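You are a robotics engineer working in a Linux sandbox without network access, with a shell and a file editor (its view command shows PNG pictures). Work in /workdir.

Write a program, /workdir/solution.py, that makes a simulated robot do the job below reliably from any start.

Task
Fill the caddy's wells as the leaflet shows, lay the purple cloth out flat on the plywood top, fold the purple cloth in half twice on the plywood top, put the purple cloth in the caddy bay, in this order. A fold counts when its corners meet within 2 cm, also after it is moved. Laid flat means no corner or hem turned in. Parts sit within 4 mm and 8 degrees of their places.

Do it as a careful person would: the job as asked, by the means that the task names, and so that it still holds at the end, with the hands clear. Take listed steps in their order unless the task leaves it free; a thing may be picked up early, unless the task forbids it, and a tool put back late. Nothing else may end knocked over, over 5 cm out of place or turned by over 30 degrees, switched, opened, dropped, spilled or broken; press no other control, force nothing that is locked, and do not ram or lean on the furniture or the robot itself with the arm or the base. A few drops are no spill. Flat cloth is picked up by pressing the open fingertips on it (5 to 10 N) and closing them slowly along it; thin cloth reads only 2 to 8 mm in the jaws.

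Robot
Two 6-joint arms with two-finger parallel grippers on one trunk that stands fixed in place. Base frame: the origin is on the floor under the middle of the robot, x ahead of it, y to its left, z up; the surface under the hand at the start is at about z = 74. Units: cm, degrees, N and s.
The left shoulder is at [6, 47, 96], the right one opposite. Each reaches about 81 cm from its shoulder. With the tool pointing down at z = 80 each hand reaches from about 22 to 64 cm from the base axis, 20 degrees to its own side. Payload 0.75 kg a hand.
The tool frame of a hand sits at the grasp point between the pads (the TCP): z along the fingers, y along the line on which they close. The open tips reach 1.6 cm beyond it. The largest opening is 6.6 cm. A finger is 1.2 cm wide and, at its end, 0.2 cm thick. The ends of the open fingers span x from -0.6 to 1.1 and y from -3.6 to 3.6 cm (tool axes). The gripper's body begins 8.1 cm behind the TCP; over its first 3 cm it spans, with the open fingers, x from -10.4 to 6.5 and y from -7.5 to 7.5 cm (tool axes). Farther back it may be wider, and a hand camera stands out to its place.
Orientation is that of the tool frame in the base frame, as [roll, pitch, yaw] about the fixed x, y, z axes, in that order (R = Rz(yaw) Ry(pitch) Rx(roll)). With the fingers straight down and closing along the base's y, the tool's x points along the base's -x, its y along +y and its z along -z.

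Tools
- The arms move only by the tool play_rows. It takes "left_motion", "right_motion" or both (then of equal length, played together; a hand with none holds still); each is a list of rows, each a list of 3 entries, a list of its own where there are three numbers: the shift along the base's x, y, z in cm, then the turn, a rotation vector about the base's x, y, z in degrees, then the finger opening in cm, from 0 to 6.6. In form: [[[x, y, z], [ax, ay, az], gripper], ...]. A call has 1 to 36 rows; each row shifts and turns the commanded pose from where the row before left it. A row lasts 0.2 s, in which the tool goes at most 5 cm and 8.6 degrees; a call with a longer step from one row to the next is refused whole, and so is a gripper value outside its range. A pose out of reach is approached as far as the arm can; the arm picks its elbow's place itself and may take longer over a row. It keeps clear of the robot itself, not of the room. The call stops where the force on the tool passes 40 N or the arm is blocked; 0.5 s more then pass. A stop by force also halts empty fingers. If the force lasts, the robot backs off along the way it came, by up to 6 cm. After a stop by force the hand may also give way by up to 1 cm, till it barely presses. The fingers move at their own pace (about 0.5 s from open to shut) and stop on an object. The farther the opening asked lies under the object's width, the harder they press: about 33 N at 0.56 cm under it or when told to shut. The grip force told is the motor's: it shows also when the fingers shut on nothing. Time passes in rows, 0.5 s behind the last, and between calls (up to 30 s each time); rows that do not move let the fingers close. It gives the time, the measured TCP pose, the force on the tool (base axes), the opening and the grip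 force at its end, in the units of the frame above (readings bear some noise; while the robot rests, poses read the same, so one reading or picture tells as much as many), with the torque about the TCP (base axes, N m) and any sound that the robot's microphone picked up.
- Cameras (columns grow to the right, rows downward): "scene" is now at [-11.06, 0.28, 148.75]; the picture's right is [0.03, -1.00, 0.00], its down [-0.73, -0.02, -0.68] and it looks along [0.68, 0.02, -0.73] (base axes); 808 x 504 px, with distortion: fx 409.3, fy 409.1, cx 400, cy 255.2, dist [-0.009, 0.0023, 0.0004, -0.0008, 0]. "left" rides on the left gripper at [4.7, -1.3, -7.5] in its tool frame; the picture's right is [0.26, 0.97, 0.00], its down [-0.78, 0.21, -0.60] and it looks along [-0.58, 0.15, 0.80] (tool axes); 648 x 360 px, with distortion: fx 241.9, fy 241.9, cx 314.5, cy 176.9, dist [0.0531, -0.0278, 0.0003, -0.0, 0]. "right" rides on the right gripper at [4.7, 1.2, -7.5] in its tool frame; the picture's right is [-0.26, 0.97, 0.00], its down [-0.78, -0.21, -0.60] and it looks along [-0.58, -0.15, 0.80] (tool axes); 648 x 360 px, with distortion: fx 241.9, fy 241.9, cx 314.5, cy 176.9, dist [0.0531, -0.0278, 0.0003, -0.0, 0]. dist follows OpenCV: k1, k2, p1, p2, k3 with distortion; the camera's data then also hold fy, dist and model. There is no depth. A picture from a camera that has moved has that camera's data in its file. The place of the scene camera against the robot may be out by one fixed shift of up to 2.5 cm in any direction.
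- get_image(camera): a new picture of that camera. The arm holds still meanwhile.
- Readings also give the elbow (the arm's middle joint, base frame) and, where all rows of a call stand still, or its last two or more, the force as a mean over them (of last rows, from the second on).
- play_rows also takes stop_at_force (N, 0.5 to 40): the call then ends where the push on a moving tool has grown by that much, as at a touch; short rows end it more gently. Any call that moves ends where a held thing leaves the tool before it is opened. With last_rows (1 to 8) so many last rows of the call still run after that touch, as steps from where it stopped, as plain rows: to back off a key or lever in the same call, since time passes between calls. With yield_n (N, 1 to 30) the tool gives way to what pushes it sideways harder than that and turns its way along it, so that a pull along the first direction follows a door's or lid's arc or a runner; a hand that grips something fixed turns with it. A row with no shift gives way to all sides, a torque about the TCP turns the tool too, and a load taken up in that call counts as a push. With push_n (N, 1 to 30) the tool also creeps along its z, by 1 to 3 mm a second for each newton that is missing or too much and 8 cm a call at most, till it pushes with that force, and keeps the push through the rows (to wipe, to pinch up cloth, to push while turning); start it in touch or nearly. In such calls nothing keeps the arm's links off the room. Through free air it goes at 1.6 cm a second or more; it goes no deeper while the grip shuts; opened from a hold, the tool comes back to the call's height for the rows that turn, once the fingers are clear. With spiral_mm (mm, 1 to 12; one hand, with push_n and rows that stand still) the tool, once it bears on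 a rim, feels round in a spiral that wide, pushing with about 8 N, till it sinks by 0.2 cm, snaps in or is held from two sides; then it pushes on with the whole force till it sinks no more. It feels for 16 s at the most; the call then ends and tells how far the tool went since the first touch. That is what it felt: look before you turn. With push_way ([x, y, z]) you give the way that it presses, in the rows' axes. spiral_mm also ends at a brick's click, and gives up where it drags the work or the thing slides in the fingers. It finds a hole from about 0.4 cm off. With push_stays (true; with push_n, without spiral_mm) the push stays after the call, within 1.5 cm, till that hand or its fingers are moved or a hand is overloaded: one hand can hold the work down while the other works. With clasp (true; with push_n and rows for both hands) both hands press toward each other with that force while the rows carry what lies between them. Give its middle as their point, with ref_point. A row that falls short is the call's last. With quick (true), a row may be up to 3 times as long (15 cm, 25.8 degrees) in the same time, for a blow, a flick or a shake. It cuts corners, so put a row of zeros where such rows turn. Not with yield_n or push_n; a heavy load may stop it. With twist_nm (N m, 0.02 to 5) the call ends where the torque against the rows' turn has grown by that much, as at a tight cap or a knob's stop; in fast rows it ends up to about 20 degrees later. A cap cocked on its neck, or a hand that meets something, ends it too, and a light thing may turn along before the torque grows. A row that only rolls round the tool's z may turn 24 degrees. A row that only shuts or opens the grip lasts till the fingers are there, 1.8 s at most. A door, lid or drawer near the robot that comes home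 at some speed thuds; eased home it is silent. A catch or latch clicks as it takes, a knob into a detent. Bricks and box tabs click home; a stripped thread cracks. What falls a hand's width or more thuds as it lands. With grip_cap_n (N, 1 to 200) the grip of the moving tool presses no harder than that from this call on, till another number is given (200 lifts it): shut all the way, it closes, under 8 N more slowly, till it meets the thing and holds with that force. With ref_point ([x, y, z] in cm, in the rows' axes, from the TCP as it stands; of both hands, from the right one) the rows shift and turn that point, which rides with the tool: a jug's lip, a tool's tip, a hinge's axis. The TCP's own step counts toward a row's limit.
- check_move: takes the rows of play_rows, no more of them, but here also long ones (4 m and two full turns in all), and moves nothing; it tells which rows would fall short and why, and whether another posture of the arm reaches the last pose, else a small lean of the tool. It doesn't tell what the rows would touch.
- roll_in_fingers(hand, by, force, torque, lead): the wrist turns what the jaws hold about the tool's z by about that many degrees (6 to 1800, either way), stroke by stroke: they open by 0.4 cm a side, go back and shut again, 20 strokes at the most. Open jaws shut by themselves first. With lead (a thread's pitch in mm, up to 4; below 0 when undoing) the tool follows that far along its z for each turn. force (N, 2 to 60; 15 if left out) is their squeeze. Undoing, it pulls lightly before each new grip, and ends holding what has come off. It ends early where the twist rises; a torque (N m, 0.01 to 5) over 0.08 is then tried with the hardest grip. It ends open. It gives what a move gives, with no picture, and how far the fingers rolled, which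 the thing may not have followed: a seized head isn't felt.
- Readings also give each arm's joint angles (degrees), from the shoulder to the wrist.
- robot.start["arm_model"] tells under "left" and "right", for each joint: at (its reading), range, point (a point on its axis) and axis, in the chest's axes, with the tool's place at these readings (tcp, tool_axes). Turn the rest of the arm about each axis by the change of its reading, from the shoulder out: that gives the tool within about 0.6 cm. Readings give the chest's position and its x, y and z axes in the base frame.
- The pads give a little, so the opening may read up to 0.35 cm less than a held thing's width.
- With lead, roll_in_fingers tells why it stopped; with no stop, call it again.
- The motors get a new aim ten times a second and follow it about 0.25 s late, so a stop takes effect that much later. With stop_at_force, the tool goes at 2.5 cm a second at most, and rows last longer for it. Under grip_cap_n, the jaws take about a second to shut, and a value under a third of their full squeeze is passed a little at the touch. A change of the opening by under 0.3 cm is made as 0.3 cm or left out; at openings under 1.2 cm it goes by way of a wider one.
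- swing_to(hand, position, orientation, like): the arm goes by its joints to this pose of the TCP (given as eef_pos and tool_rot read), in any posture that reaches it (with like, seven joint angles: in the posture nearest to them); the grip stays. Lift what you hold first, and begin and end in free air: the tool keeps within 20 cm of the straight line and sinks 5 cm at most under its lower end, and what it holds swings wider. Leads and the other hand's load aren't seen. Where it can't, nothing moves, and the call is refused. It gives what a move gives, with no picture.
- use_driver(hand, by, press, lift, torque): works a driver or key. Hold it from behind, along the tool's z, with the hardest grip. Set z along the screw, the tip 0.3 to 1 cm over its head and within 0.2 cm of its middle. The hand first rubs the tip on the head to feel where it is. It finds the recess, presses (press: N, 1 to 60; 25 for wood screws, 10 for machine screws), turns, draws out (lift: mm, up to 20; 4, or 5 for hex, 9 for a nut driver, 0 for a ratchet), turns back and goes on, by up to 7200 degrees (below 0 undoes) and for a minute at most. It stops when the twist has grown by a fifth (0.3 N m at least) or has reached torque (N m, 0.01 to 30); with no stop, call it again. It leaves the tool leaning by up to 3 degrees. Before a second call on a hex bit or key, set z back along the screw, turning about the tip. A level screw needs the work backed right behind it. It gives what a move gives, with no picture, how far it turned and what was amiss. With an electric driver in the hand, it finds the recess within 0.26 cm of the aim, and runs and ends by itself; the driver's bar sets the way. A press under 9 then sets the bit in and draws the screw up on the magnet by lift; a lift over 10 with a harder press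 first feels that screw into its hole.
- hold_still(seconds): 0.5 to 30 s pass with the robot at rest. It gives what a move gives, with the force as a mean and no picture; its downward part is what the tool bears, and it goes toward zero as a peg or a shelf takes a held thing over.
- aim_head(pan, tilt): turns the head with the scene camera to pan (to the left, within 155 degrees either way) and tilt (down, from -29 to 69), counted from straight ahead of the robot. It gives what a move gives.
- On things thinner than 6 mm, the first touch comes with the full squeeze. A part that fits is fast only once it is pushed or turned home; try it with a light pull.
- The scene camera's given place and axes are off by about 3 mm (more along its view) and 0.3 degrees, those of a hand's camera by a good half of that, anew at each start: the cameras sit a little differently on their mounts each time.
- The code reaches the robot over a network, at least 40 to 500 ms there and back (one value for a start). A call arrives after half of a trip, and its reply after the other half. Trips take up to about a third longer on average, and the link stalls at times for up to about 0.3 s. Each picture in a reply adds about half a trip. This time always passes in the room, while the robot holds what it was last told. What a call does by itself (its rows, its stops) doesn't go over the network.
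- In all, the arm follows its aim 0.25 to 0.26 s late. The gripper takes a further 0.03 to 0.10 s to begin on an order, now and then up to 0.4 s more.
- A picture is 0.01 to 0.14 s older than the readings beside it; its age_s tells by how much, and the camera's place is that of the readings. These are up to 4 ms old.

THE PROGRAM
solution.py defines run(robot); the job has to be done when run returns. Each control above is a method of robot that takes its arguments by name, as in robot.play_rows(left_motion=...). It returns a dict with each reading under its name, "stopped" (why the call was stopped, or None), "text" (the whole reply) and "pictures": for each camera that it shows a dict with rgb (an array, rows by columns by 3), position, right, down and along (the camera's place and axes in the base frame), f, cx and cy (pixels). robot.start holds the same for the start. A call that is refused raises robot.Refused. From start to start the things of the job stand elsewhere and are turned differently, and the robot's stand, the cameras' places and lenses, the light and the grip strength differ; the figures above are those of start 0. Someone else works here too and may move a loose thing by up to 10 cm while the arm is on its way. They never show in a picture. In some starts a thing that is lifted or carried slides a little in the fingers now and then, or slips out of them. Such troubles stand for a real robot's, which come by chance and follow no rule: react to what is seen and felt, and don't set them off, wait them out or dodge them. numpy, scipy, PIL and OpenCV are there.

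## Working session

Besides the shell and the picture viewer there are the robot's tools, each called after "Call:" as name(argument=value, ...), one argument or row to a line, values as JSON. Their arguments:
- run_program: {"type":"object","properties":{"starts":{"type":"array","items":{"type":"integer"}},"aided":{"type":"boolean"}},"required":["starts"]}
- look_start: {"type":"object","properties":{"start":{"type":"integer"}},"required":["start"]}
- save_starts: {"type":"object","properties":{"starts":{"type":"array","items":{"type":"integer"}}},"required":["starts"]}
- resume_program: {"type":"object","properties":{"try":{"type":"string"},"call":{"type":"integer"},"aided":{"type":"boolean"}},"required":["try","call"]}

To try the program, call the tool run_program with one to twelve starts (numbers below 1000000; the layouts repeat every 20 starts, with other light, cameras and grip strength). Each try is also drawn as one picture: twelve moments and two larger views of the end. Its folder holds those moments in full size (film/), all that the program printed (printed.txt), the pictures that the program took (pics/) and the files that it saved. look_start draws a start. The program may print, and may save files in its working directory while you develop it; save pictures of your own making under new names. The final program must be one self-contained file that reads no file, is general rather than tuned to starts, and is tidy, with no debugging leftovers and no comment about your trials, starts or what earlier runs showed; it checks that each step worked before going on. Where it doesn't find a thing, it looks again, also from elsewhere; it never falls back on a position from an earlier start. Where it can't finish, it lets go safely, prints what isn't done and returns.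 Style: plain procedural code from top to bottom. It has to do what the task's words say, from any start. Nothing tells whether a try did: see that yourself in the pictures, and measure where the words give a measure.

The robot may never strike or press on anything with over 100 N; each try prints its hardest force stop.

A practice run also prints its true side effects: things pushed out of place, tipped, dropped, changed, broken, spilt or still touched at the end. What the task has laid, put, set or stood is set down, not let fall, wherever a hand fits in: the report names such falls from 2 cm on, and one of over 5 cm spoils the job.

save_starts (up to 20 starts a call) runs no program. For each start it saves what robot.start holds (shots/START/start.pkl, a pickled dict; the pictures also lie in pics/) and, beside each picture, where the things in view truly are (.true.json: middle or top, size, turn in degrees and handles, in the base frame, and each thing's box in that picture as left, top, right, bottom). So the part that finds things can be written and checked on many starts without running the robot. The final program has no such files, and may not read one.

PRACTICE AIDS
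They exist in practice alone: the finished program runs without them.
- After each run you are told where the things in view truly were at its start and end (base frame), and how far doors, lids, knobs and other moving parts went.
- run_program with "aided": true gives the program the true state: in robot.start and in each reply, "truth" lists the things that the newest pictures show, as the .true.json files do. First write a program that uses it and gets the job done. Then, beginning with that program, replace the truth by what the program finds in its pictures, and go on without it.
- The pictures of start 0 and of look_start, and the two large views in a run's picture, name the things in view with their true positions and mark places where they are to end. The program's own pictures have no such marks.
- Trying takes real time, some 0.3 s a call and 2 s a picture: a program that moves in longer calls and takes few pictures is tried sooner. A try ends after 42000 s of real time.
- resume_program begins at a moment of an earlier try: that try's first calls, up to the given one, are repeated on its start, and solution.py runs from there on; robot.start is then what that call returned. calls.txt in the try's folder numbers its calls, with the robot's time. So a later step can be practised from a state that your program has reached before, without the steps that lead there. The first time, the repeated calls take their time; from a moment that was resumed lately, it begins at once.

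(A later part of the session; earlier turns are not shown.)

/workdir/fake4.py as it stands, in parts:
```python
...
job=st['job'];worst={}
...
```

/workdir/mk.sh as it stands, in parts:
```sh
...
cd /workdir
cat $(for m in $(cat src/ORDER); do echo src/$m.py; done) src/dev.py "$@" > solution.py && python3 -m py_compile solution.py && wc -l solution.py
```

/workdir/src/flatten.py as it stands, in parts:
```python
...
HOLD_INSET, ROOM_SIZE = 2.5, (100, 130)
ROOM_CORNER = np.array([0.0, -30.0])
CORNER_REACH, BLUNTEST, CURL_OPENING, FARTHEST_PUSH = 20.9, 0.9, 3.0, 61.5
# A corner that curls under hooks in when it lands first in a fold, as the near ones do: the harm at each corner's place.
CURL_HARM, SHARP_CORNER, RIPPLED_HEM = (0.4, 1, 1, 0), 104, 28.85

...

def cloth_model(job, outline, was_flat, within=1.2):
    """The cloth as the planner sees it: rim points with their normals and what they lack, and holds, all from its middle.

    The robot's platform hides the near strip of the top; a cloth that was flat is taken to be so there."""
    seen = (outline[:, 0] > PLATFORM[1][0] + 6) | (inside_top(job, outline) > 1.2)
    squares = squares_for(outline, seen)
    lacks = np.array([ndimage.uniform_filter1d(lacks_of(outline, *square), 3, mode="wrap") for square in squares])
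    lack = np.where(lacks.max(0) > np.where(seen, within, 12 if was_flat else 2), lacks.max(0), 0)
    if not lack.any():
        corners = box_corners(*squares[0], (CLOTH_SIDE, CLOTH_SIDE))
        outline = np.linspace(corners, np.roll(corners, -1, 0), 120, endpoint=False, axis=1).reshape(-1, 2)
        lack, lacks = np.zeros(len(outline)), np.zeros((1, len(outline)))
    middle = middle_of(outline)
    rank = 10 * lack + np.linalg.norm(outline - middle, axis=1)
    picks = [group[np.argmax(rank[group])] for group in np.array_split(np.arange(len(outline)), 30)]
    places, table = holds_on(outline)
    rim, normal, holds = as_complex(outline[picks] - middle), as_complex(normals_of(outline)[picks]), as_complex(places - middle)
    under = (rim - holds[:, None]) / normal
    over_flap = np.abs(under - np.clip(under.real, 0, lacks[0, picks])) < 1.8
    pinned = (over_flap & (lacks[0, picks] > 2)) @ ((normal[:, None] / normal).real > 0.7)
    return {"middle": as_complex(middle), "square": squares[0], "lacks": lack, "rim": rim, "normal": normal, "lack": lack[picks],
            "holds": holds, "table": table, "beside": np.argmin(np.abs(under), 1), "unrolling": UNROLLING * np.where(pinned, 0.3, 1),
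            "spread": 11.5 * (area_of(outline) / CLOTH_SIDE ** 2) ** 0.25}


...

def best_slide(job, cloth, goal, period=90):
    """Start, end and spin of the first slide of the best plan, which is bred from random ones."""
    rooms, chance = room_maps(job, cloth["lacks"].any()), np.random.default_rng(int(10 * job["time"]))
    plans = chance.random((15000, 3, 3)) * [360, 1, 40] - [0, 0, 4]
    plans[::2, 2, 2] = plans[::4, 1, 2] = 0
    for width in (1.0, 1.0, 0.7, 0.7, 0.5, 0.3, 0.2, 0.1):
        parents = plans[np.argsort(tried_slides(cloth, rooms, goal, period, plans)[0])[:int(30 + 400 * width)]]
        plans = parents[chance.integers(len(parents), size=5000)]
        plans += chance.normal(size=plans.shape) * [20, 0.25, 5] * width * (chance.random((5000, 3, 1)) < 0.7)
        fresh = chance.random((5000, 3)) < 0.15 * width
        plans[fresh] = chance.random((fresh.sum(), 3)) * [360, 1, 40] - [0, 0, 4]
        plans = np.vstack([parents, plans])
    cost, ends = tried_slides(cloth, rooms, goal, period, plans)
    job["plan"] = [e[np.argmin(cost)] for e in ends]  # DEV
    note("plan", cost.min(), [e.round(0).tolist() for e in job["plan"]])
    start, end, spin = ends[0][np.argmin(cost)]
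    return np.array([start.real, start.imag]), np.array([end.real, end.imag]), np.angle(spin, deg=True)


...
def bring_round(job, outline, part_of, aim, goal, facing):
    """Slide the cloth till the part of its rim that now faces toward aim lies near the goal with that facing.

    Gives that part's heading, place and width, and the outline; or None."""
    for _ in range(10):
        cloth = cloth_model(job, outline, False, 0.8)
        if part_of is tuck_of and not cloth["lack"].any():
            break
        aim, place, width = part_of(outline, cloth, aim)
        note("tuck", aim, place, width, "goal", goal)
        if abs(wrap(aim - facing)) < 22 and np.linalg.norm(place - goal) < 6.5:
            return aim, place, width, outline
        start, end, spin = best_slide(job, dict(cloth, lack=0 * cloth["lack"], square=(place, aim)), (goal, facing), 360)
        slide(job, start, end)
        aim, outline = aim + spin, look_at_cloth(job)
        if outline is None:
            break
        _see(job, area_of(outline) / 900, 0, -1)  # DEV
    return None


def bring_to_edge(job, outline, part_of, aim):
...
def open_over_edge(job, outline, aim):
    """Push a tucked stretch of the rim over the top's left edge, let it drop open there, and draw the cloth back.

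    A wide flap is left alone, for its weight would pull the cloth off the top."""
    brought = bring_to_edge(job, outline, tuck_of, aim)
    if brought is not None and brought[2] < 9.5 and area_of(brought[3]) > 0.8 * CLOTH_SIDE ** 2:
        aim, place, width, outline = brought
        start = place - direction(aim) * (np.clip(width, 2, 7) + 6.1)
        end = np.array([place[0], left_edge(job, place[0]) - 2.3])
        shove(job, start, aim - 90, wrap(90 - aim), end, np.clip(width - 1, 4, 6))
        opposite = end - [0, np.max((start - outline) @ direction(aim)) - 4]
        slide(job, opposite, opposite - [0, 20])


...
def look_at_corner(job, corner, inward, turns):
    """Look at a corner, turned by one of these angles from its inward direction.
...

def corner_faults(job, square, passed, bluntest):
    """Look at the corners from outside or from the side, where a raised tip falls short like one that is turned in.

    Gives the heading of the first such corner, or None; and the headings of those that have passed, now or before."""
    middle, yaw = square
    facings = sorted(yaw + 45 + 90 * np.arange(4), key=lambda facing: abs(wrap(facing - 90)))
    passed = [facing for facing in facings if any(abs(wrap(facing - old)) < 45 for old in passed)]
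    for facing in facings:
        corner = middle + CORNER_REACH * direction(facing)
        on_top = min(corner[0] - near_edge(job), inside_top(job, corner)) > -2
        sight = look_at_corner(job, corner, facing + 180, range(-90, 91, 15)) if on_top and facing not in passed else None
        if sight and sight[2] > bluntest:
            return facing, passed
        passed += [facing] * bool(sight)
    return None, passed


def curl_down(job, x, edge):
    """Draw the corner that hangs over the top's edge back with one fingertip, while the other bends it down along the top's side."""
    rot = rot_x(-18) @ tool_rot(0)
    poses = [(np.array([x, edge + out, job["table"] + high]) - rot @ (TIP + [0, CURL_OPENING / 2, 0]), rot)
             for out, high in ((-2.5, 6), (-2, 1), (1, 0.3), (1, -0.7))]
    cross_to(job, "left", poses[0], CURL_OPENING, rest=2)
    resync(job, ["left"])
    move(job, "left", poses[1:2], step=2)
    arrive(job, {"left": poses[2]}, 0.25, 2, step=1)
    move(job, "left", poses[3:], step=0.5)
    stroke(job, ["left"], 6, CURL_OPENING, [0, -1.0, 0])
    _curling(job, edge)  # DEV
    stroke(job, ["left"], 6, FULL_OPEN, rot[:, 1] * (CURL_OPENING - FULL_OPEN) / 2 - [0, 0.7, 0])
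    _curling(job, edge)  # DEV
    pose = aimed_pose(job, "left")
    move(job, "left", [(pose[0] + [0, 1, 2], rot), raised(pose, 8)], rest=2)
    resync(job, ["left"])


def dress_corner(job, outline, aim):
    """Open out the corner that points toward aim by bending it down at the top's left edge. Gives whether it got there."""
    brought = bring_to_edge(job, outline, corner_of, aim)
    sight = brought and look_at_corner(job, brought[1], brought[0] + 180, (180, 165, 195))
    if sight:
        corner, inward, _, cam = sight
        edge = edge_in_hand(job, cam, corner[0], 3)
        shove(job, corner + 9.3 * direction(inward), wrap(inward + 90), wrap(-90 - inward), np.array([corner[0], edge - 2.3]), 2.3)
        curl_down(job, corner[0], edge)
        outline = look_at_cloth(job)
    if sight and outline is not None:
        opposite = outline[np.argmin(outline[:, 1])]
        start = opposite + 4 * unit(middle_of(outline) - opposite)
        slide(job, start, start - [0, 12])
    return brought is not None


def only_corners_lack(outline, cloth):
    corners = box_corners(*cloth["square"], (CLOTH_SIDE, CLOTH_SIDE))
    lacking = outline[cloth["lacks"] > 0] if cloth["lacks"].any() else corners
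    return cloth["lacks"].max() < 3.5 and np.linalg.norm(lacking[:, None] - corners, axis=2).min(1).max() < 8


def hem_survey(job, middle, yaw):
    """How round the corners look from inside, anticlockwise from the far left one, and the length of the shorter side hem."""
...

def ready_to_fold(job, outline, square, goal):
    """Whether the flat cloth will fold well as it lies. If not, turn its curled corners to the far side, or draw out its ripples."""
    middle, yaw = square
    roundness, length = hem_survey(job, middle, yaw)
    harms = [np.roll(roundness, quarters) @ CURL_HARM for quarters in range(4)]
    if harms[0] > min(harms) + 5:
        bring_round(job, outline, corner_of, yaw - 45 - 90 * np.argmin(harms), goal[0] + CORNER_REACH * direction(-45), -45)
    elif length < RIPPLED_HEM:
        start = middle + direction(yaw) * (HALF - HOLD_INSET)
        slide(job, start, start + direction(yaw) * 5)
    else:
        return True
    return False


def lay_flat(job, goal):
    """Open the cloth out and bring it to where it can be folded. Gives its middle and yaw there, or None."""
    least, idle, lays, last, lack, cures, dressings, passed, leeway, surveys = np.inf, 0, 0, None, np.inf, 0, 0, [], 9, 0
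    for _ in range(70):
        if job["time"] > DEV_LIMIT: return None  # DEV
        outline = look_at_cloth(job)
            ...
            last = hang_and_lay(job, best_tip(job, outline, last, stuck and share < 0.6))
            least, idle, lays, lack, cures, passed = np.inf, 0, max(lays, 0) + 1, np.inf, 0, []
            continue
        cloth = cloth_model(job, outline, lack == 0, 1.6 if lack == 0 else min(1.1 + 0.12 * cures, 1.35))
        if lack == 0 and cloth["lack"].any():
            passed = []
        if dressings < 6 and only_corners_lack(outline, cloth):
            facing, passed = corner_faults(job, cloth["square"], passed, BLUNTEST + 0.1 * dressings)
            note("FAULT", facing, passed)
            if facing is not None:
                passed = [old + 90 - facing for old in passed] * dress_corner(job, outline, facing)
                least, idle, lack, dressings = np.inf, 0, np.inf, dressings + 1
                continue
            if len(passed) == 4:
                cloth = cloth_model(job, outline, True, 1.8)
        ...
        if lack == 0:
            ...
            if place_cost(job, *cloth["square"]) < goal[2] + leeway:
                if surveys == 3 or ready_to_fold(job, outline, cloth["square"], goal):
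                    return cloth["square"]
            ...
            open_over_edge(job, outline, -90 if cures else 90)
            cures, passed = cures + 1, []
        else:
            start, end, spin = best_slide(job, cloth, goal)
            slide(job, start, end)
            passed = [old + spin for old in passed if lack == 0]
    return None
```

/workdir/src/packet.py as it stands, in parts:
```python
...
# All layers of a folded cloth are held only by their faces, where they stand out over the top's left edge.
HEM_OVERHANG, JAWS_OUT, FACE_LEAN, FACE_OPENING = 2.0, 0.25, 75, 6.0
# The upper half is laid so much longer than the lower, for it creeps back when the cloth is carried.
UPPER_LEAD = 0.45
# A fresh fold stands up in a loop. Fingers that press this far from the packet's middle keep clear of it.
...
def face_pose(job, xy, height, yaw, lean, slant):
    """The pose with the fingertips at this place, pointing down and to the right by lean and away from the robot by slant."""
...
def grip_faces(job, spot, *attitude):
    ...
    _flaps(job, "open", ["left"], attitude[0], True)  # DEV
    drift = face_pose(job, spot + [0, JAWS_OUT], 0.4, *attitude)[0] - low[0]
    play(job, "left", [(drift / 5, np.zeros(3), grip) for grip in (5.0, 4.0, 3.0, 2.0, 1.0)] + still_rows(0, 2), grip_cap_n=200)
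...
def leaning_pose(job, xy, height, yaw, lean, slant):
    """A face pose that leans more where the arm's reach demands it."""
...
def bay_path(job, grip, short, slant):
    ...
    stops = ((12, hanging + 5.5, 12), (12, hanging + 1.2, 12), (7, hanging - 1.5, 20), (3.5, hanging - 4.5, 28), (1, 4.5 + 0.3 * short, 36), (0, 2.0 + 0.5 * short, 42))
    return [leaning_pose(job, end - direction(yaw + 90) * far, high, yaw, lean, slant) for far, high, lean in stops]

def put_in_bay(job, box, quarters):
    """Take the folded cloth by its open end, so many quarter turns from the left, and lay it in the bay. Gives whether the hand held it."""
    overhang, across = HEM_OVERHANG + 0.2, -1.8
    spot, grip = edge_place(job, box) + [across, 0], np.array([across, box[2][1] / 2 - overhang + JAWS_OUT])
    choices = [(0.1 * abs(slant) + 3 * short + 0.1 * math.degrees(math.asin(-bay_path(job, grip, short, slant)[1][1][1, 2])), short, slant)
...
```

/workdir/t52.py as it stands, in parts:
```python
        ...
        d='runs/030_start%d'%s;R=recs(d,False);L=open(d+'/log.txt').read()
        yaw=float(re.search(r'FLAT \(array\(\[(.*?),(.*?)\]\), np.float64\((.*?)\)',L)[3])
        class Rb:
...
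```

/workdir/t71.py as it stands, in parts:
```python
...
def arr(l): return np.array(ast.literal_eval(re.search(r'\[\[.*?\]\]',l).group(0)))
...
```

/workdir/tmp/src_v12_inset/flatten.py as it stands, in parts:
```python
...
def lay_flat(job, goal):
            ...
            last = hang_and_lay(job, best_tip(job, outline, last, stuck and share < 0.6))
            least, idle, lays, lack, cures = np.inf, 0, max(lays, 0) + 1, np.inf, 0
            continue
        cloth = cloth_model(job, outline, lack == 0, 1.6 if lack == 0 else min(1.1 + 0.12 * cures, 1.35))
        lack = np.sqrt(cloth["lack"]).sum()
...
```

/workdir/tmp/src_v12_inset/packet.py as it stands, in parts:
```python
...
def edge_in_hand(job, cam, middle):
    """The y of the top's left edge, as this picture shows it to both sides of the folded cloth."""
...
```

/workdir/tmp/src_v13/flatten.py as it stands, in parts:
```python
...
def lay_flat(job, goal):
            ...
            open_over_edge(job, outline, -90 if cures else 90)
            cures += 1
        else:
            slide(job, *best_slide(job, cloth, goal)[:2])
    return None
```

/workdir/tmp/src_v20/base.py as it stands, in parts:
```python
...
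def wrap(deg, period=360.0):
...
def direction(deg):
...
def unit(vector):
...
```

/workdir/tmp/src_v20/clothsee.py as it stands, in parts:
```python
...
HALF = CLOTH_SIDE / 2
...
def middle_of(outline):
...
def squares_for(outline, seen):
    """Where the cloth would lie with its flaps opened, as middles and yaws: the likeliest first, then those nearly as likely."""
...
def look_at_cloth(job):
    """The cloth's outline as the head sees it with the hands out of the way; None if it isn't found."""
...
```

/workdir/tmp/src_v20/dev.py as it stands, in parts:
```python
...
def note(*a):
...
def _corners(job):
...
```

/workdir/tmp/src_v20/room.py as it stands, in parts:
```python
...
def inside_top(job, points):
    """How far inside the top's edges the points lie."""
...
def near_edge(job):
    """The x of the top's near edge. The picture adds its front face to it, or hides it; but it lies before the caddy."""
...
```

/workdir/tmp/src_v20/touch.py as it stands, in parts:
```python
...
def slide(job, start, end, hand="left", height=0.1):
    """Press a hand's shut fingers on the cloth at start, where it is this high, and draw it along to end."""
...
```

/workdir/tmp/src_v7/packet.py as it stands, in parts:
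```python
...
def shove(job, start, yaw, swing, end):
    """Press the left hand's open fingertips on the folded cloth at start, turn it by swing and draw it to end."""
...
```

```bash
cd /workdir && cat > t112.py <<'EOF'
import re,ast,glob,sys,numpy as np
from t71 import arr
for d in sorted(sum([glob.glob('runs/%s_start*'%r) for r in sys.argv[1:]],[])):
    L=open(d+'/log.txt').read().split('\n');st={};pos={};leans=[];tips={}
    for l in L:
        if 'easiest' in l: leans.append(l[l.index('('):])
        if 'GAPS flat' in l:
            c=arr(l);m=c.mean(0);pos={('F' if c[i,0]>m[0] else 'N')+('L' if c[i,1]>m[1] else 'R'):i for i in range(4)};st={}
        elif 'GAPS fold2' in l: st['f2']=arr(l)*[1,-1,1]
        elif 'f2' in st:
            if 'GAPS shoved' in l: st['sh']=arr(l)*[-1,1,1]
            elif 'GAPS bay' in l and 'bay' not in st: st['bay']=arr(l)*[-1,1,1]
            m=re.search(r'FLAPS (shut|laid 3) left tip (\[.*?\]) hold ([\d.]+)',l)
            if m: tips[m[1]]=(ast.literal_eval(m[2])[2]-74,float(m[3]))
    if 'bay' not in st: continue
    o=[pos[p] for p in ('NR','FR','FL','NL')]
    r={k:v[o]-v[o][:2].mean(0) for k,v in st.items()}
    print(d[14:],'creep FL %+.1f NL %+.1f  x %+.1f'%(*(r['bay']-r['sh'])[2:,1],(r['bay']-r['sh'])[2:,0].mean()),leans[-3:],{k:np.round(v,2).tolist() for k,v in tips.items()})
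EOF
python3 t112.py 041 044 045 | sed 's/np.float64//g' | cut -c1-220
```

```text
101 creep FL +0.1 NL -0.6  x +0.4 ['(3.5, 70, 20)', '(5.999875998750406, 0, 0)', '(3.0, 65, 0)'] {'shut': [0.6, 0.39], 'laid 3': [1.7, 0.39]}
103 creep FL -0.7 NL -1.6  x +0.4 ['(5.0, 65, 20)', '(3.0553867760690436, 0, -10)', '(5.0, 55, -10)'] {'shut': [0.8, 0.45], 'laid 3': [2.2, 0.38]}
107 creep FL -0.7 NL -1.0  x +0.2 ['(5.0, 65, 20)', '(1.7999950409308902, 0, 0)', '(4.5, 60, 0)'] {'shut': [0.8, 0.4], 'laid 3': [2.1, 0.36]}
109 creep FL -0.6 NL -1.1  x +0.0 ['(5.0, 65, 20)', '(2.9999840336700565, 0, 0)', '(4.5, 60, 0)'] {'shut': [0.7, 0.4], 'laid 3': [2.2, 0.36]}
113 creep FL -0.4 NL -0.9  x +0.2 ['(1.0, 75, 10)', '(7.199999903583503, 0, 0)', '(0.0, 75, 0)'] {'shut': [0.7, 0.38], 'laid 3': [2.3, 0.36]}
115 creep FL -0.6 NL -1.3  x +0.2 ['(0.0, 75, 0)', '(4.499984644437745, 0, 0)', '(0.0, 75, 0)'] {'shut': [0.8, 0.41], 'laid 3': [2.2, 0.41]}
116 creep FL -0.6 NL -0.7  x +0.1 ['(5.0, 65, 20)', '(2.399955414168699, 0, 0)', '(4.5, 60, 0)'] {'shut': [0.7, 0.37], 'laid 3': [2.2, 0.37]}
119 creep FL -0.5 NL -0.8  x +0.2 ['(5.5, 60, 10)', '(2.9999713778100046, 0, 0)', '(4.5, 60, 0)'] {'shut': [0.5, 0.38], 'laid 3': [2.1, 0.38]}
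140 creep FL -0.6 NL -0.9  x +0.3 ['(2.0, 75, 20)', '(3.599950196296402, 0, 0)', '(0.0, 75, 0)'] {'shut': [0.5, 0.37], 'laid 3': [2.2, 0.37]}
141 creep FL -0.4 NL -0.5  x -0.2 ['(3.5, 70, 20)', '(5.6993783788551085, 0, 0)', '(1.5, 70, 0)'] {'shut': [0.7, 0.4], 'laid 3': [2.8, 0.37]}
142 creep FL -0.7 NL -0.7  x +0.5 ['(8.0, 55, 20)', '(1.1999984325380268, 0, 0)', '(7.5, 50, 0)'] {'shut': [0.7, 0.38], 'laid 3': [2.1, 0.38]}
143 creep FL -0.8 NL -0.7  x -0.1 ['(5.0, 65, 20)', '(1.7998903579627588, 0, 0)', '(4.5, 60, 0)'] {'shut': [0.8, 0.55], 'laid 3': [2.2, 0.44]}
144 creep FL -0.5 NL -0.6  x +0.1 ['(5.0, 65, 20)', '(2.999952720961013, 0, 0)', '(3.0, 65, 0)'] {'shut': [0.6, 0.39], 'laid 3': [2.2, 0.37]}
145 creep FL -0.9 NL -1.4  x -0.1 ['(5.0, 65, 20)', '(1.4999775461689187, 0, 0)', '(4.5, 60, 0)'] {'shut': [0.7, 0.65], 'laid 3': [2.4, 0.52]}
146 creep FL -0.6 NL -0.4  x +0.2 ['(0.0, 75, 0)', '(16.948770354534936, 3, 10)', '(1.0, 75, 10)'] {'shut': [0.5, 0.39], 'laid 3': [3.3, 0.39]}
147 creep FL -1.0 NL -1.5  x +0.7 ['(5.0, 65, 20)', '(1.799997273789966, 0, 0)', '(4.5, 60, 0)'] {'shut': [0.9, 0.36], 'laid 3': [2.2, 0.34]}
148 creep FL -0.8 NL -0.9  x -0.0 ['(4.5, 60, 0)', '(2.999999928133281, 0, 0)', '(4.5, 60, 0)'] {'shut': [0.6, 0.38], 'laid 3': [2.2, 0.38]}
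149 creep FL -0.7 NL -0.9  x +0.5 ['(5.0, 65, 20)', '(2.999990568116231, 0, 0)', '(4.5, 60, 0)'] {'shut': [0.6, 0.46], 'laid 3': [2.1, 0.45]}
150 creep FL -0.6 NL -1.3  x +0.2 ['(2.0, 75, 20)', '(4.799967855832015, 0, 0)', '(1.5, 70, 0)'] {'shut': [0.8, 0.38], 'laid 3': [2.4, 0.38]}
152 creep FL -0.5 NL -0.8  x -0.1 ['(1.0, 75, 10)', '(5.999928933784364, 0, 0)', '(0.0, 75, 0)'] {'shut': [0.7, 0.41], 'laid 3': [1.9, 0.37]}
153 creep FL -0.2 NL -0.5  x +0.1 ['(1.0, 75, 10)', '(7.199824926533461, 0, 0)', '(0.0, 75, 0)'] {'shut': [0.7, 0.39], 'laid 3': [2.3, 0.36]}
154 creep FL -0.7 NL -0.8  x +0.6 ['(5.0, 65, 20)', '(2.999988046302315, 0, 0)', '(4.5, 60, 0)'] {'shut': [0.7, 0.41], 'laid 3': [2.3, 0.39]}
155 creep FL -1.0 NL -1.0  x -0.1 ['(0.0, 75, 0)', '(4.499897760534548, 0, 0)', '(0.0, 75, 0)'] {'shut': [0.9, 0.39], 'laid 3': [2.3, 0.39]}
156 creep FL -1.1 NL -1.5  x +0.2 ['(5.0, 65, 20)', '(2.09979463895857, 0, 0)', '(3.0, 65, 0)'] {'shut': [0.7, 0.39], 'laid 3': [2.3, 0.39]}
157 creep FL -1.2 NL -1.3  x +0.1 ['(3.5, 70, 20)', '(5.999909319891141, 0, 0)', '(3.0, 65, 0)'] {'shut': [0.8, 0.4], 'laid 3': [1.8, 0.38]}
158 creep FL -0.7 NL -1.1  x +0.0 ['(2.0, 75, 20)', '(3.599996732519302, 0, 0)', '(1.5, 70, 0)'] {'shut': [0.8, 0.41], 'laid 3': [2.1, 0.39]}
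159 creep FL -0.6 NL -1.0  x +0.0 ['(5.0, 65, 20)', '(2.9998148353123844, 0, 0)', '(4.5, 60, 0)'] {'shut': [0.7, 0.39], 'laid 3': [2.3, 0.36]}
160 creep FL -0.9 NL -1.4  x +0.0 ['(2.0, 75, 20)', '(3.5999241536632014, 0, 0)', '(0.0, 75, 0)'] {'shut': [0.5, 0.39], 'laid 3': [2.3, 0.39]}
161 creep FL -0.9 NL -1.1  x +0.1 ['(5.0, 65, 20)', '(5.999922803151235, 0, 0)', '(3.0, 65, 0)'] {'shut': [0.6, 0.42], 'laid 3': [2.1, 0.39]}
162 creep FL -0.4 NL -0.8  x +0.2 ['(8.0, 55, 20)', '(1.1999743096136126, 0, 0)', '(7.5, 50, 0)'] {'shut': [0.8, 0.39], 'laid 3': [2.3, 0.39]}
163 creep FL -1.4 NL -1.8  x +0.9 ['(4.0, 65, 10)', '(1.7999707205446764, 0, 0)', '(4.5, 60, 0)'] {'shut': [0.7, 0.42], 'laid 3': [2.1, 0.39]}
```

```bash
cd /workdir && cp -r src tmp/src_v21 && grep -n "def new_job" -A14 src/motion.py && python3 - <<'EOF'
import re
p='src/flatten.py';s=open(p).read()
def rep(a,b,n=1):
    global s
    assert s.count(a)==n,(a,s.count(a))
    s=s.replace(a,b)
rep("20.9, 0.9, 3.0, 61.5","20.9, 0.75, 3.0, 61.5")
rep("(0.4, 1, 1, 0), 104","(0.6, 1, 1, 0), 104")
rep('''def cloth_model(job, outline, was_flat, within=1.2):''','''def forget_corners(job):
    """The cloth's corners are counted anticlockwise from the one that points to job["facing"]; nothing is known of them yet."""
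    job.update(facing=0.0, passed=np.zeros(4, bool), creases=np.zeros(4))


def cloth_model(job, outline, was_flat, within=1.2):''')
rep('''    squares = squares_for(outline, seen)
''','''    squares = squares_for(outline, seen)
    job["facing"] += wrap(squares[0][1] + 45 - job["facing"], 90)
''')
rep('''def best_slide(job, cloth, goal, period=90):
    """Start, end and spin of the first slide of the best plan, which is bred from random ones."""''','''def best_slide(job, cloth, goal, period=90):
    """Make the first slide of the best plan, which is bred from random ones. Gives how far it should have turned the cloth."""''')
rep('''    return np.array([start.real, start.imag]), np.array([end.real, end.imag]), np.angle(spin, deg=True)
''','''    slide(job, np.array([start.real, start.imag]), np.array([end.real, end.imag]))
    job["facing"] += np.angle(spin, deg=True)
    job["passed"] &= job["creases"] == 0
    return np.angle(spin, deg=True)
''')
rep('''        start, end, spin = best_slide(job, dict(cloth, lack=0 * cloth["lack"], square=(place, aim)), (goal, facing), 360)
        slide(job, start, end)
        aim, outline = aim + spin, look_at_cloth(job)
''','''        aim += best_slide(job, dict(cloth, lack=0 * cloth["lack"], square=(place, aim)), (goal, facing), 360)
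        outline = look_at_cloth(job)
''')
rep('''        shove(job, start, aim - 90, wrap(90 - aim), end, np.clip(width - 1, 4, 6))
''','''        shove(job, start, aim - 90, wrap(90 - aim), end, np.clip(width - 1, 4, 6))
        job["facing"] += 90 - aim
''')
a=s.index('def corner_faults');b=s.index('def curl_down')
s=s[:a]+'''def faulty_corner(job, middle, dressings):
    """Look at the corners that haven't passed, from outside or from the side, where a raised tip falls short like one that is turned in.

    Gives the number of the first such corner, or None."""
    facings = job["facing"] + 90 * np.arange(4)
    for index in np.argsort(np.abs(wrap(facings - 90))):
        corner = middle + CORNER_REACH * direction(facings[index])
        if not job["passed"][index] and min(corner[0] - near_edge(job), inside_top(job, corner)) > -2:
            sight = look_at_corner(job, corner, facings[index] + 180, range(-90, 91, 15))
            if sight and sight[2] > BLUNTEST + 0.1 * dressings:
                return index
            job["passed"][index] = bool(sight)
    return None


'''+s[b:]
a=s.index('def dress_corner');b=s.index('def only_corners_lack')
s=s[:a]+'''def dress_corner(job, outline, index):
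    """Open out a corner by bending it down at the top's left edge. One that was tucked under stays creased."""
    brought = bring_to_edge(job, outline, corner_of, job["facing"] + 90 * index)
    sight = brought and look_at_corner(job, brought[1], brought[0] + 180, (180, 165, 195))
    if sight:
        corner, inward, short, cam = sight
        edge = edge_in_hand(job, cam, corner[0], 3)
        shove(job, corner + 9.3 * direction(inward), wrap(inward + 90), wrap(-90 - inward), np.array([corner[0], edge - 2.3]), 2.3)
        curl_down(job, corner[0], edge)
        job["facing"] = 90.0 - 90 * index
        job["creases"][index] = max(job["creases"][index], min(4 + 16 * short, 30))
        outline = look_at_cloth(job)
    if sight and outline is not None:
        opposite = outline[np.argmin(outline[:, 1])]
        start = opposite + 4 * unit(middle_of(outline) - opposite)
        slide(job, start, start - [0, 12])


'''+s[b:]
a=s.index('def ready_to_fold');b=s.index('def lay_flat')
s=s[:a]+'''def ready_to_fold(job, outline, square, goal, dressings):
    """Whether the flat cloth will fold well as it lies. If not, turn its creased corners to the far side, or draw out its ripples."""
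    middle, yaw = square
    roundness, length = hem_survey(job, middle, yaw)
    first = round((job["facing"] - yaw - 45) / 90)
    job["passed"] &= np.roll(roundness, -first) < 8
    job["creases"] = np.maximum(job["creases"], np.roll(roundness, -first))
    harms = [np.roll(job["creases"], first + quarters) @ CURL_HARM for quarters in range(4)]
    note("CREASES", np.roll(job["creases"], first), np.array(harms))
    if harms[0] > min(harms) + 5:
        bring_round(job, outline, corner_of, yaw - 45 - 90 * np.argmin(harms), goal[0] + CORNER_REACH * direction(-45), -45)
    elif length < RIPPLED_HEM:
        start = middle + direction(yaw) * (HALF - HOLD_INSET)
        slide(job, start, start + direction(yaw) * 5)
    else:
        return faulty_corner(job, middle, dressings) is None
    return False


'''+s[b:]
rep('''    least, idle, lays, last, lack, cures, dressings, passed, leeway, surveys = np.inf, 0, 0, None, np.inf, 0, 0, [], 9, 0
''','''    least, idle, lays, last, lack, cures, dressings, leeway, surveys = np.inf, 0, 0, None, np.inf, 0, 0, 9, 0
    forget_corners(job)
''')
rep('''            least, idle, lays, lack, cures, passed = np.inf, 0, max(lays, 0) + 1, np.inf, 0, []
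''','''            least, idle, lays, lack, cures = np.inf, 0, max(lays, 0) + 1, np.inf, 0
            forget_corners(job)
''')
rep('''            passed = []
''','''            job["passed"][:] = False
''')
rep('''            facing, passed = corner_faults(job, cloth["square"], passed, BLUNTEST + 0.1 * dressings)
            note("FAULT", facing, passed)
            if facing is not None:
                passed = [old + 90 - facing for old in passed] * dress_corner(job, outline, facing)
''','''            faulty = faulty_corner(job, cloth["square"][0], dressings)
            note("FAULT", faulty, job["facing"], job["passed"], job["creases"]); _numbered(job)
            if faulty is not None:
                dress_corner(job, outline, faulty)
''')
rep('if len(passed) == 4:','if job["passed"].all():')
rep('ready_to_fold(job, outline, cloth["square"], goal):','ready_to_fold(job, outline, cloth["square"], goal, dressings):')
rep('''            cures, passed = cures + 1, []
        else:
            start, end, spin = best_slide(job, cloth, goal)
            slide(job, start, end)
            passed = [old + spin for old in passed if lack == 0]
''','''            cures += 1
        else:
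            best_slide(job, cloth, goal)
        job["passed"] &= lack == 0
''')
open(p,'w').write(s)

p='src/dev.py';s=open(p).read()
s+='''

def _numbered(job):
    c = _corners(job)
    if c is None: return
    ways = np.degrees(np.arctan2(*(c - c.mean(0))[:, 1::-1].T))
    note('   numbered', ''.join('ABCD'[np.argmin(np.abs(wrap(ways - job['facing'] - 90 * k)))] for k in range(4)))
'''
open(p,'w').write(s)

p='src/packet.py';s=open(p).read()
rep("HEM_OVERHANG, JAWS_OUT, FACE_LEAN, FACE_OPENING = 2.0, 0.25, 75, 6.0","HEM_OVERHANG, JAWS_OUT, FACE_LEAN, FACE_OPENING = 2.15, 0.25, 75, 6.0")
rep("UPPER_LEAD = 0.45","UPPER_LEAD = 0.55")
rep("face_pose(job, spot + [0, JAWS_OUT], 0.4, *attitude)[0] - low[0]","face_pose(job, spot - [0, 0.1], 0.45, *attitude)[0] - low[0]")
rep("overhang, across = HEM_OVERHANG + 0.2, -1.8","overhang, across = HEM_OVERHANG, -1.8")
rep("box[2][1] / 2 - overhang + JAWS_OUT])","box[2][1] / 2 - overhang])")
rep('''    return [leaning_pose(job, end - direction''','''    if job["v"]["flat"]: stops = stops[:3] + ((3.5, hanging - 4.5, 31), (1, 5.0 + 0.3 * short, 44), (0, 3.0 + 0.3 * short, 54))  # DEV
    return [leaning_pose(job, end - direction''')
open(p,'w').write(s)
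EOF
cat mk.sh; cat mkfinal.py; cat fake4.py | head -60; head -c 600 tmp/resA.py; echo; tail -20 tmp/resA.py | cut -c1-200
```

```text
19:def new_job(robot):
20-    job = {"robot": robot, "table": 74.0, "light": {}, "loose": {}, "seated": set(), "leaflet": None}
21-    for hand in HANDS:
22-        pos, rot = reading(robot.start, hand)
23-        cam = camera_of(robot.start["pictures"][hand])
24-        job[hand] = {"grip": FULL_OPEN, "errors": np.zeros(len(ERROR_SPREAD)), "sightings": [],
25-                     "mount": (rot.T @ (cam["pos"] - pos), cam["axes"] @ rot)}
26-    take_readings(job, robot.start)
27-    for hand in HANDS:
28-        forget_command(job, hand)
29-    return job
30-
31-
32-def tool_pose(job, hand):
33-    return true_pose(hand, job[hand]["errors"], job[hand]["q"])
#!/bin/sh
# mk.sh exp.py : dev build
cd /workdir
cat $(for m in $(cat src/ORDER); do echo src/$m.py; done) src/dev.py "$@" > solution.py && python3 -m py_compile solution.py && wc -l solution.py
"""Tidy build: the modules without their development lines -> final.py (and solution.py with 'install')."""
import ast, re, sys, builtins, collections
text = ''.join(open(f'src/{m}.py').read() for m in open('src/ORDER').read().split())
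text = ''.join(l for l in text.splitlines(True) if not l.rstrip().endswith('# DEV'))
lines = text.splitlines(True)
def is_dev(node):
    return (isinstance(node, ast.Expr) and isinstance(node.value, ast.Call) and isinstance(node.value.func, ast.Name)
            and (node.value.func.id == 'note' or node.value.func.id.startswith('_')))
statements = [n for n in ast.walk(ast.parse(text)) if isinstance(n, ast.stmt)]
gone = {k for n in statements if is_dev(n) for k in range(n.lineno, n.end_lineno + 1)}
for n in statements:
    assert is_dev(n) or n.lineno not in gone, lines[n.lineno - 1]
text = open('src/HEAD').read() + ''.join(l for k, l in enumerate(lines, 1) if k not in gone)
tree = ast.parse(text)
assert not re.search(r'\bnote\b|DEV|truth|\b_[a-z]+\(', text), re.findall(r'.*(?:\bnote\b|DEV|truth|\b_[a-z]+\().*', text)
loads = collections.Counter(n.id for n in ast.walk(tree) if isinstance(n, ast.Name) and isinstance(n.ctx, ast.Load))
top = set()
for node in tree.body:
    if isinstance(node, ast.FunctionDef):
        assert node.name not in top, node.name
        top.add(node.name)
    elif isinstance(node, ast.Assign):
        names = {n.id for t in node.targets for n in ast.walk(t) if isinstance(n, ast.Name) and isinstance(n.ctx, ast.Store)}
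        assert not names & top, names
        top |= names
    elif isinstance(node, (ast.Import, ast.ImportFrom)):
        top |= {(a.asname or a.name) for a in node.names}
print('unused at top:', sorted(n for n in top if not loads[n] and n != 'run'))
for node in tree.body:
    if isinstance(node, ast.FunctionDef):
        stored = {n.id for n in ast.walk(node) if isinstance(n, ast.Name) and isinstance(n.ctx, ast.Store)}
        stored |= {a.arg for n in ast.walk(node) if isinstance(n, ast.arguments) for a in n.args + n.kwonlyargs + [x for x in (n.vararg, n.kwarg) if x]}
        stored |= {n.name for n in ast.walk(node) if isinstance(n, (ast.FunctionDef, ast.ExceptHandler)) and n is not node}
        used = {n.id for n in ast.walk(node) if isinstance(n, ast.Name) and isinstance(n.ctx, ast.Load)}
        if stored - used - {'_'}: print('unused in', node.name, stored - used - {'_'})
        if used - stored - top - set(dir(builtins)): print('UNDEFINED in', node.name, used - stored - top - set(dir(builtins)))
        if stored & top: print('shadows in', node.name, stored & top)
print('longest line', max(map(len, text.splitlines())), 'lines', text.count('\n'), 'over 140:', sum(len(l) > 140 for l in text.splitlines()))
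open('final.py', 'w').write(text)
if 'install' in sys.argv: open('solution.py', 'w').write(text)
# dry run of the cloth steps with a drawn cloth: fake4.py LAYOUT
import sys,os,numpy as np,lib0,cv2
src=open('/workdir/solution.py').read();G={};exec(compile(src,'solution.py','exec'),G)
S,T=lib0.load(int(sys.argv[1]));os.chdir('/tmp')
A=np.array
st={'poly':A([[38,20],[55,24],[50,38],[40,36.]]),'n':0}
class Fake:
    class Refused(Exception): pass
    def __init__(s):
        s.start=dict(S,truth=list(T.values()))
        s.pose={h:G['reading'](s.start,h) for h in ('left','right')};s.cmd=dict(s.pose);s.g={'left':6.6,'right':6.6};s.t=0;s.first=True
        s.mount={}
        for h in s.pose:
            c=G['camera_of'](S['pictures'][h]);p,r=s.pose[h];s.mount[h]=(r.T@(c['pos']-p),c['axes']@r)
    def rep(s):
        d=dict(t=s.t,stopped=None,text='',pictures={},truth=list(T.values()))
        for h,(p,r) in s.pose.items():
            d.update({h+'_eef_pos':list(p),h+'_tool_rot':list(G['Rotation'].from_matrix(r).as_euler('xyz',degrees=True)),h+'_opening':max(.2,s.g[h]),h+'_contact_force':[0,0,0],h+'_gripper_force':0})
        return d
    def play_rows(s,**k):
        n=0
        for h in s.pose:
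            rows=k.get(h+'_motion',[]);assert len(rows)<=36;n=max(n,len(rows))
            for a,b,g in rows:
                assert np.linalg.norm(a)<=5 and np.linalg.norm(b)<=8.6 and 0<=g<=6.6,(a,b,g)
                s.cmd[h]=(s.cmd[h][0]+a,G['rot_vec'](b)@s.cmd[h][1]);s.g[h]=g
                qc=G['inverse'](h,*s.cmd[h]);q=G['inverse'](h,*s.pose[h]);one=np.ones(6)
                s.pose[h]=G['forward'](h,np.clip(q,qc-G['joint_lead'](qc,one),qc-G['joint_lead'](qc,-one)))
                st.setdefault('track',[]).append((h,s.pose[h],g))
        s.t+=.2*n+.6
        return s.rep()
    def aim_head(s,**k): return s.rep()
    def hold_still(s,**k): return s.rep()
    def get_image(s,camera):
        p=dict(S['pictures'][camera])
        if s.first: s.first=False
        else:
            if camera!='scene':
                pos,rot=s.pose[camera];m=s.mount[camera];ax=m[1]@rot.T
                p.update(position=pos+rot@m[0],right=ax[0],down=ax[1],along=ax[2])
            cam=G['camera_of'](p);im=np.full(p['rgb'].shape,(200,170,125),np.uint8);im[:30]=120
            P=st['poly'];P=np.vstack([np.linspace(a,b,20) for a,b in zip(P,np.roll(P,-1,0))])
            if camera=='scene': cam=G['moved'](cam,st['job']['scene_error'])
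            cv2.fillPoly(im,[(G['project'](cam,np.c_[P,np.full(len(P),74.2)])*8).astype(np.int32)],(120,70,150),cv2.LINE_AA,3);p['rgb']=im
        return dict(s.rep(),pictures={camera:p})
def after(name,fn):
    f=G[name]
    def g(job,*a):
        st['job']=job;t0=job['time'];r=f(job,*a);fn(job,r,*a);print(name,round(job['time']-t0,1),r if name!='find_caddy' else '');return r
    G[name]=g
box=G['box_corners']
G['calibrate']=lambda job,h:True
after('find_caddy',lambda *a:0)
G['track_caddy']=lambda *a:True;G['fill_wells']=lambda *a:True
after('folding_place',lambda job,r:st.update(goal=r))
after('hang_and_lay',lambda job,*a:st.update(poly=A([[26,45],[54,33],[66,45],[54,57.]])))
def slid(job,r,start,end,*more):
    if more: st['poly']=st['poly']+end-start; return
    st['n']+=1;n=st['n']
    cutbox=lambda m,y,c:m+G['turned'](A([[15,15-c],[15-c,15],[-15,15],[-15,-15],[15,-15]]),y)

import base64 as _b64
_JOBS = 'gASVVPcAAAAAAAB9lChHQHqLMzMzMzN9lCiMBXRhYmxllEdAUoAAAAAAAIwFbGlnaHSUfZQojAVzY2VuZZSMFm51bXB5Ll9jb3JlLm11bHRpYXJyYXmUjAxfcmVjb25zdHJ1Y3SUk5SMBW51bXB5lIwHbmRhcnJheZSTlEsAhZRDAWKUh5RSlChLAUsChZRoCYwFZHR5cGWUk5SMAmY0lImIh5RSlChLA4wBPJROTk5K/////0r/////SwB0lGKJQwhil2U9wEUsvZR0lGJHQGGh/MAAAACGlIwEbGVmdJRoCGgLSwCFlGgNh5RSlChLAUsChZRoFYlDCJDIMj10BEy9lHSUYmgGjAZzY2FsYXKUk5RoEowCZjiUiYiHlFKUKEsDaBZOTk5K/////0r/////SwB0lGJDCAAAAKAqaWBAlIaUUpSGlIwFcmlnaHSUaAhoC0sAhZRoDYeUUpQoSwFLAoWUaBWJQwjzK6s9XtxuvZR0lGJoI2gmQwgAAADQf+ZgQJSGlFKUhpR1jAVsb29zZZR9lIwGc2VhdGVklI+UKIwEYmx1ZZSM

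import base64 as _b64
_JOBS = 'gASVVPcAAAAAAAB9lChHQHqLMzMzMzN9lCiMBXRhYmxllEdAUoAAAAAAAIwFbGlnaHSUfZQojAVzY2VuZZSMFm51bXB5Ll9jb3JlLm11bHRpYXJyYXmUjAxfcmVjb25zdHJ1Y3SUk5SMBW51bXB5lIwHbmRhcnJheZSTlEsAhZRDAWKUh5RSlChLAUsChZR


def resumed(robot):
    jobs = _pickle.loads(_b64.b64decode(_JOBS))
    job = jobs[min(jobs, key=lambda k: abs(robot.start['t'] - k))]
    job['robot'] = robot
    return job
```

```bash
cd /workdir && diff -r tmp/src_v21 src | head -220
```

```text
diff -r tmp/src_v21/dev.py src/dev.py
146a147,153
> 
> 
> def _numbered(job):
>     c = _corners(job)
>     if c is None: return
>     ways = np.degrees(np.arctan2(*(c - c.mean(0))[:, 1::-1].T))
>     note('   numbered', ''.join('ABCD'[np.argmin(np.abs(wrap(ways - job['facing'] - 90 * k)))] for k in range(4)))
diff -r tmp/src_v21/flatten.py src/flatten.py
9c9
< CORNER_REACH, BLUNTEST, CURL_OPENING, FARTHEST_PUSH = 20.9, 0.9, 3.0, 61.5
---
> CORNER_REACH, BLUNTEST, CURL_OPENING, FARTHEST_PUSH = 20.9, 0.75, 3.0, 61.5
11c11
< CURL_HARM, SHARP_CORNER, RIPPLED_HEM = (0.4, 1, 1, 0), 104, 28.85
---
> CURL_HARM, SHARP_CORNER, RIPPLED_HEM = (0.6, 1, 1, 0), 104, 28.85
52a53,57
> def forget_corners(job):
>     """The cloth's corners are counted anticlockwise from the one that points to job["facing"]; nothing is known of them yet."""
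>     job.update(facing=0.0, passed=np.zeros(4, bool), creases=np.zeros(4))
> 
> 
58a64
>     job["facing"] += wrap(squares[0][1] + 45 - job["facing"], 90)
112c118
<     """Start, end and spin of the first slide of the best plan, which is bred from random ones."""
---
>     """Make the first slide of the best plan, which is bred from random ones. Gives how far it should have turned the cloth."""
127c133,136
<     return np.array([start.real, start.imag]), np.array([end.real, end.imag]), np.angle(spin, deg=True)
---
>     slide(job, np.array([start.real, start.imag]), np.array([end.real, end.imag]))
>     job["facing"] += np.angle(spin, deg=True)
>     job["passed"] &= job["creases"] == 0
>     return np.angle(spin, deg=True)
216,218c225,226
<         start, end, spin = best_slide(job, dict(cloth, lack=0 * cloth["lack"], square=(place, aim)), (goal, facing), 360)
<         slide(job, start, end)
<         aim, outline = aim + spin, look_at_cloth(job)
---
>         aim += best_slide(job, dict(cloth, lack=0 * cloth["lack"], square=(place, aim)), (goal, facing), 360)
>         outline = look_at_cloth(job)
239a248
>         job["facing"] += 90 - aim
292,293c301,302
< def corner_faults(job, square, passed, bluntest):
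<     """Look at the corners from outside or from the side, where a raised tip falls short like one that is turned in.
---
> def faulty_corner(job, middle, dressings):
>     """Look at the corners that haven't passed, from outside or from the side, where a raised tip falls short like one that is turned in.
295,306c304,313
<     Gives the heading of the first such corner, or None; and the headings of those that have passed, now or before."""
<     middle, yaw = square
<     facings = sorted(yaw + 45 + 90 * np.arange(4), key=lambda facing: abs(wrap(facing - 90)))
<     passed = [facing for facing in facings if any(abs(wrap(facing - old)) < 45 for old in passed)]
<     for facing in facings:
<         corner = middle + CORNER_REACH * direction(facing)
<         on_top = min(corner[0] - near_edge(job), inside_top(job, corner)) > -2
<         sight = look_at_corner(job, corner, facing + 180, range(-90, 91, 15)) if on_top and facing not in passed else None
<         if sight and sight[2] > bluntest:
<             return facing, passed
<         passed += [facing] * bool(sight)
<     return None, passed
---
>     Gives the number of the first such corner, or None."""
>     facings = job["facing"] + 90 * np.arange(4)
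>     for index in np.argsort(np.abs(wrap(facings - 90))):
>         corner = middle + CORNER_REACH * direction(facings[index])
>         if not job["passed"][index] and min(corner[0] - near_edge(job), inside_top(job, corner)) > -2:
>             sight = look_at_corner(job, corner, facings[index] + 180, range(-90, 91, 15))
>             if sight and sight[2] > BLUNTEST + 0.1 * dressings:
>                 return index
>             job["passed"][index] = bool(sight)
>     return None
328,330c335,337
< def dress_corner(job, outline, aim):
<     """Open out the corner that points toward aim by bending it down at the top's left edge. Gives whether it got there."""
<     brought = bring_to_edge(job, outline, corner_of, aim)
---
> def dress_corner(job, outline, index):
>     """Open out a corner by bending it down at the top's left edge. One that was tucked under stays creased."""
>     brought = bring_to_edge(job, outline, corner_of, job["facing"] + 90 * index)
333c340
<         corner, inward, _, cam = sight
---
>         corner, inward, short, cam = sight
336a344,345
>         job["facing"] = 90.0 - 90 * index
>         job["creases"][index] = max(job["creases"][index], min(4 + 16 * short, 30))
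342d350
<     return brought is not None
366,367c374,375
< def ready_to_fold(job, outline, square, goal):
<     """Whether the flat cloth will fold well as it lies. If not, turn its curled corners to the far side, or draw out its ripples."""
---
> def ready_to_fold(job, outline, square, goal, dressings):
>     """Whether the flat cloth will fold well as it lies. If not, turn its creased corners to the far side, or draw out its ripples."""
370c378,382
<     harms = [np.roll(roundness, quarters) @ CURL_HARM for quarters in range(4)]
---
>     first = round((job["facing"] - yaw - 45) / 90)
>     job["passed"] &= np.roll(roundness, -first) < 8
>     job["creases"] = np.maximum(job["creases"], np.roll(roundness, -first))
>     harms = [np.roll(job["creases"], first + quarters) @ CURL_HARM for quarters in range(4)]
>     note("CREASES", np.roll(job["creases"], first), np.array(harms))
377c389
<         return True
---
>         return faulty_corner(job, middle, dressings) is None
383c395,396
<     least, idle, lays, last, lack, cures, dressings, passed, leeway, surveys = np.inf, 0, 0, None, np.inf, 0, 0, [], 9, 0
---
>     least, idle, lays, last, lack, cures, dressings, leeway, surveys = np.inf, 0, 0, None, np.inf, 0, 0, 9, 0
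>     forget_corners(job)
395c408,409
<             least, idle, lays, lack, cures, passed = np.inf, 0, max(lays, 0) + 1, np.inf, 0, []
---
>             least, idle, lays, lack, cures = np.inf, 0, max(lays, 0) + 1, np.inf, 0
>             forget_corners(job)
399c413
<             passed = []
---
>             job["passed"][:] = False
401,404c415,418
<             facing, passed = corner_faults(job, cloth["square"], passed, BLUNTEST + 0.1 * dressings)
<             note("FAULT", facing, passed)
<             if facing is not None:
<                 passed = [old + 90 - facing for old in passed] * dress_corner(job, outline, facing)
---
>             faulty = faulty_corner(job, cloth["square"][0], dressings)
>             note("FAULT", faulty, job["facing"], job["passed"], job["creases"]); _numbered(job)
>             if faulty is not None:
>                 dress_corner(job, outline, faulty)
407c421
<             if len(passed) == 4:
---
>             if job["passed"].all():
414c428
<                 if surveys == 3 or ready_to_fold(job, outline, cloth["square"], goal):
---
>                 if surveys == 3 or ready_to_fold(job, outline, cloth["square"], goal, dressings):
423c437
<             cures, passed = cures + 1, []
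---
>             cures += 1
425,427c439,440
<             start, end, spin = best_slide(job, cloth, goal)
<             slide(job, start, end)
<             passed = [old + spin for old in passed if lack == 0]
---
>             best_slide(job, cloth, goal)
>         job["passed"] &= lack == 0
diff -r tmp/src_v21/packet.py src/packet.py
6c6
< HEM_OVERHANG, JAWS_OUT, FACE_LEAN, FACE_OPENING = 2.0, 0.25, 75, 6.0
---
> HEM_OVERHANG, JAWS_OUT, FACE_LEAN, FACE_OPENING = 2.15, 0.25, 75, 6.0
8c8
< UPPER_LEAD = 0.45
---
> UPPER_LEAD = 0.55
118c118
<     drift = face_pose(job, spot + [0, JAWS_OUT], 0.4, *attitude)[0] - low[0]
---
>     drift = face_pose(job, spot - [0, 0.1], 0.45, *attitude)[0] - low[0]
196a197
>     if job["v"]["flat"]: stops = stops[:3] + ((3.5, hanging - 4.5, 31), (1, 5.0 + 0.3 * short, 44), (0, 3.0 + 0.3 * short, 54))  # DEV
202,203c203,204
<     overhang, across = HEM_OVERHANG + 0.2, -1.8
<     spot, grip = edge_place(job, box) + [across, 0], np.array([across, box[2][1] / 2 - overhang + JAWS_OUT])
---
>     overhang, across = HEM_OVERHANG, -1.8
>     spot, grip = edge_place(job, box) + [across, 0], np.array([across, box[2][1] / 2 - overhang])
```

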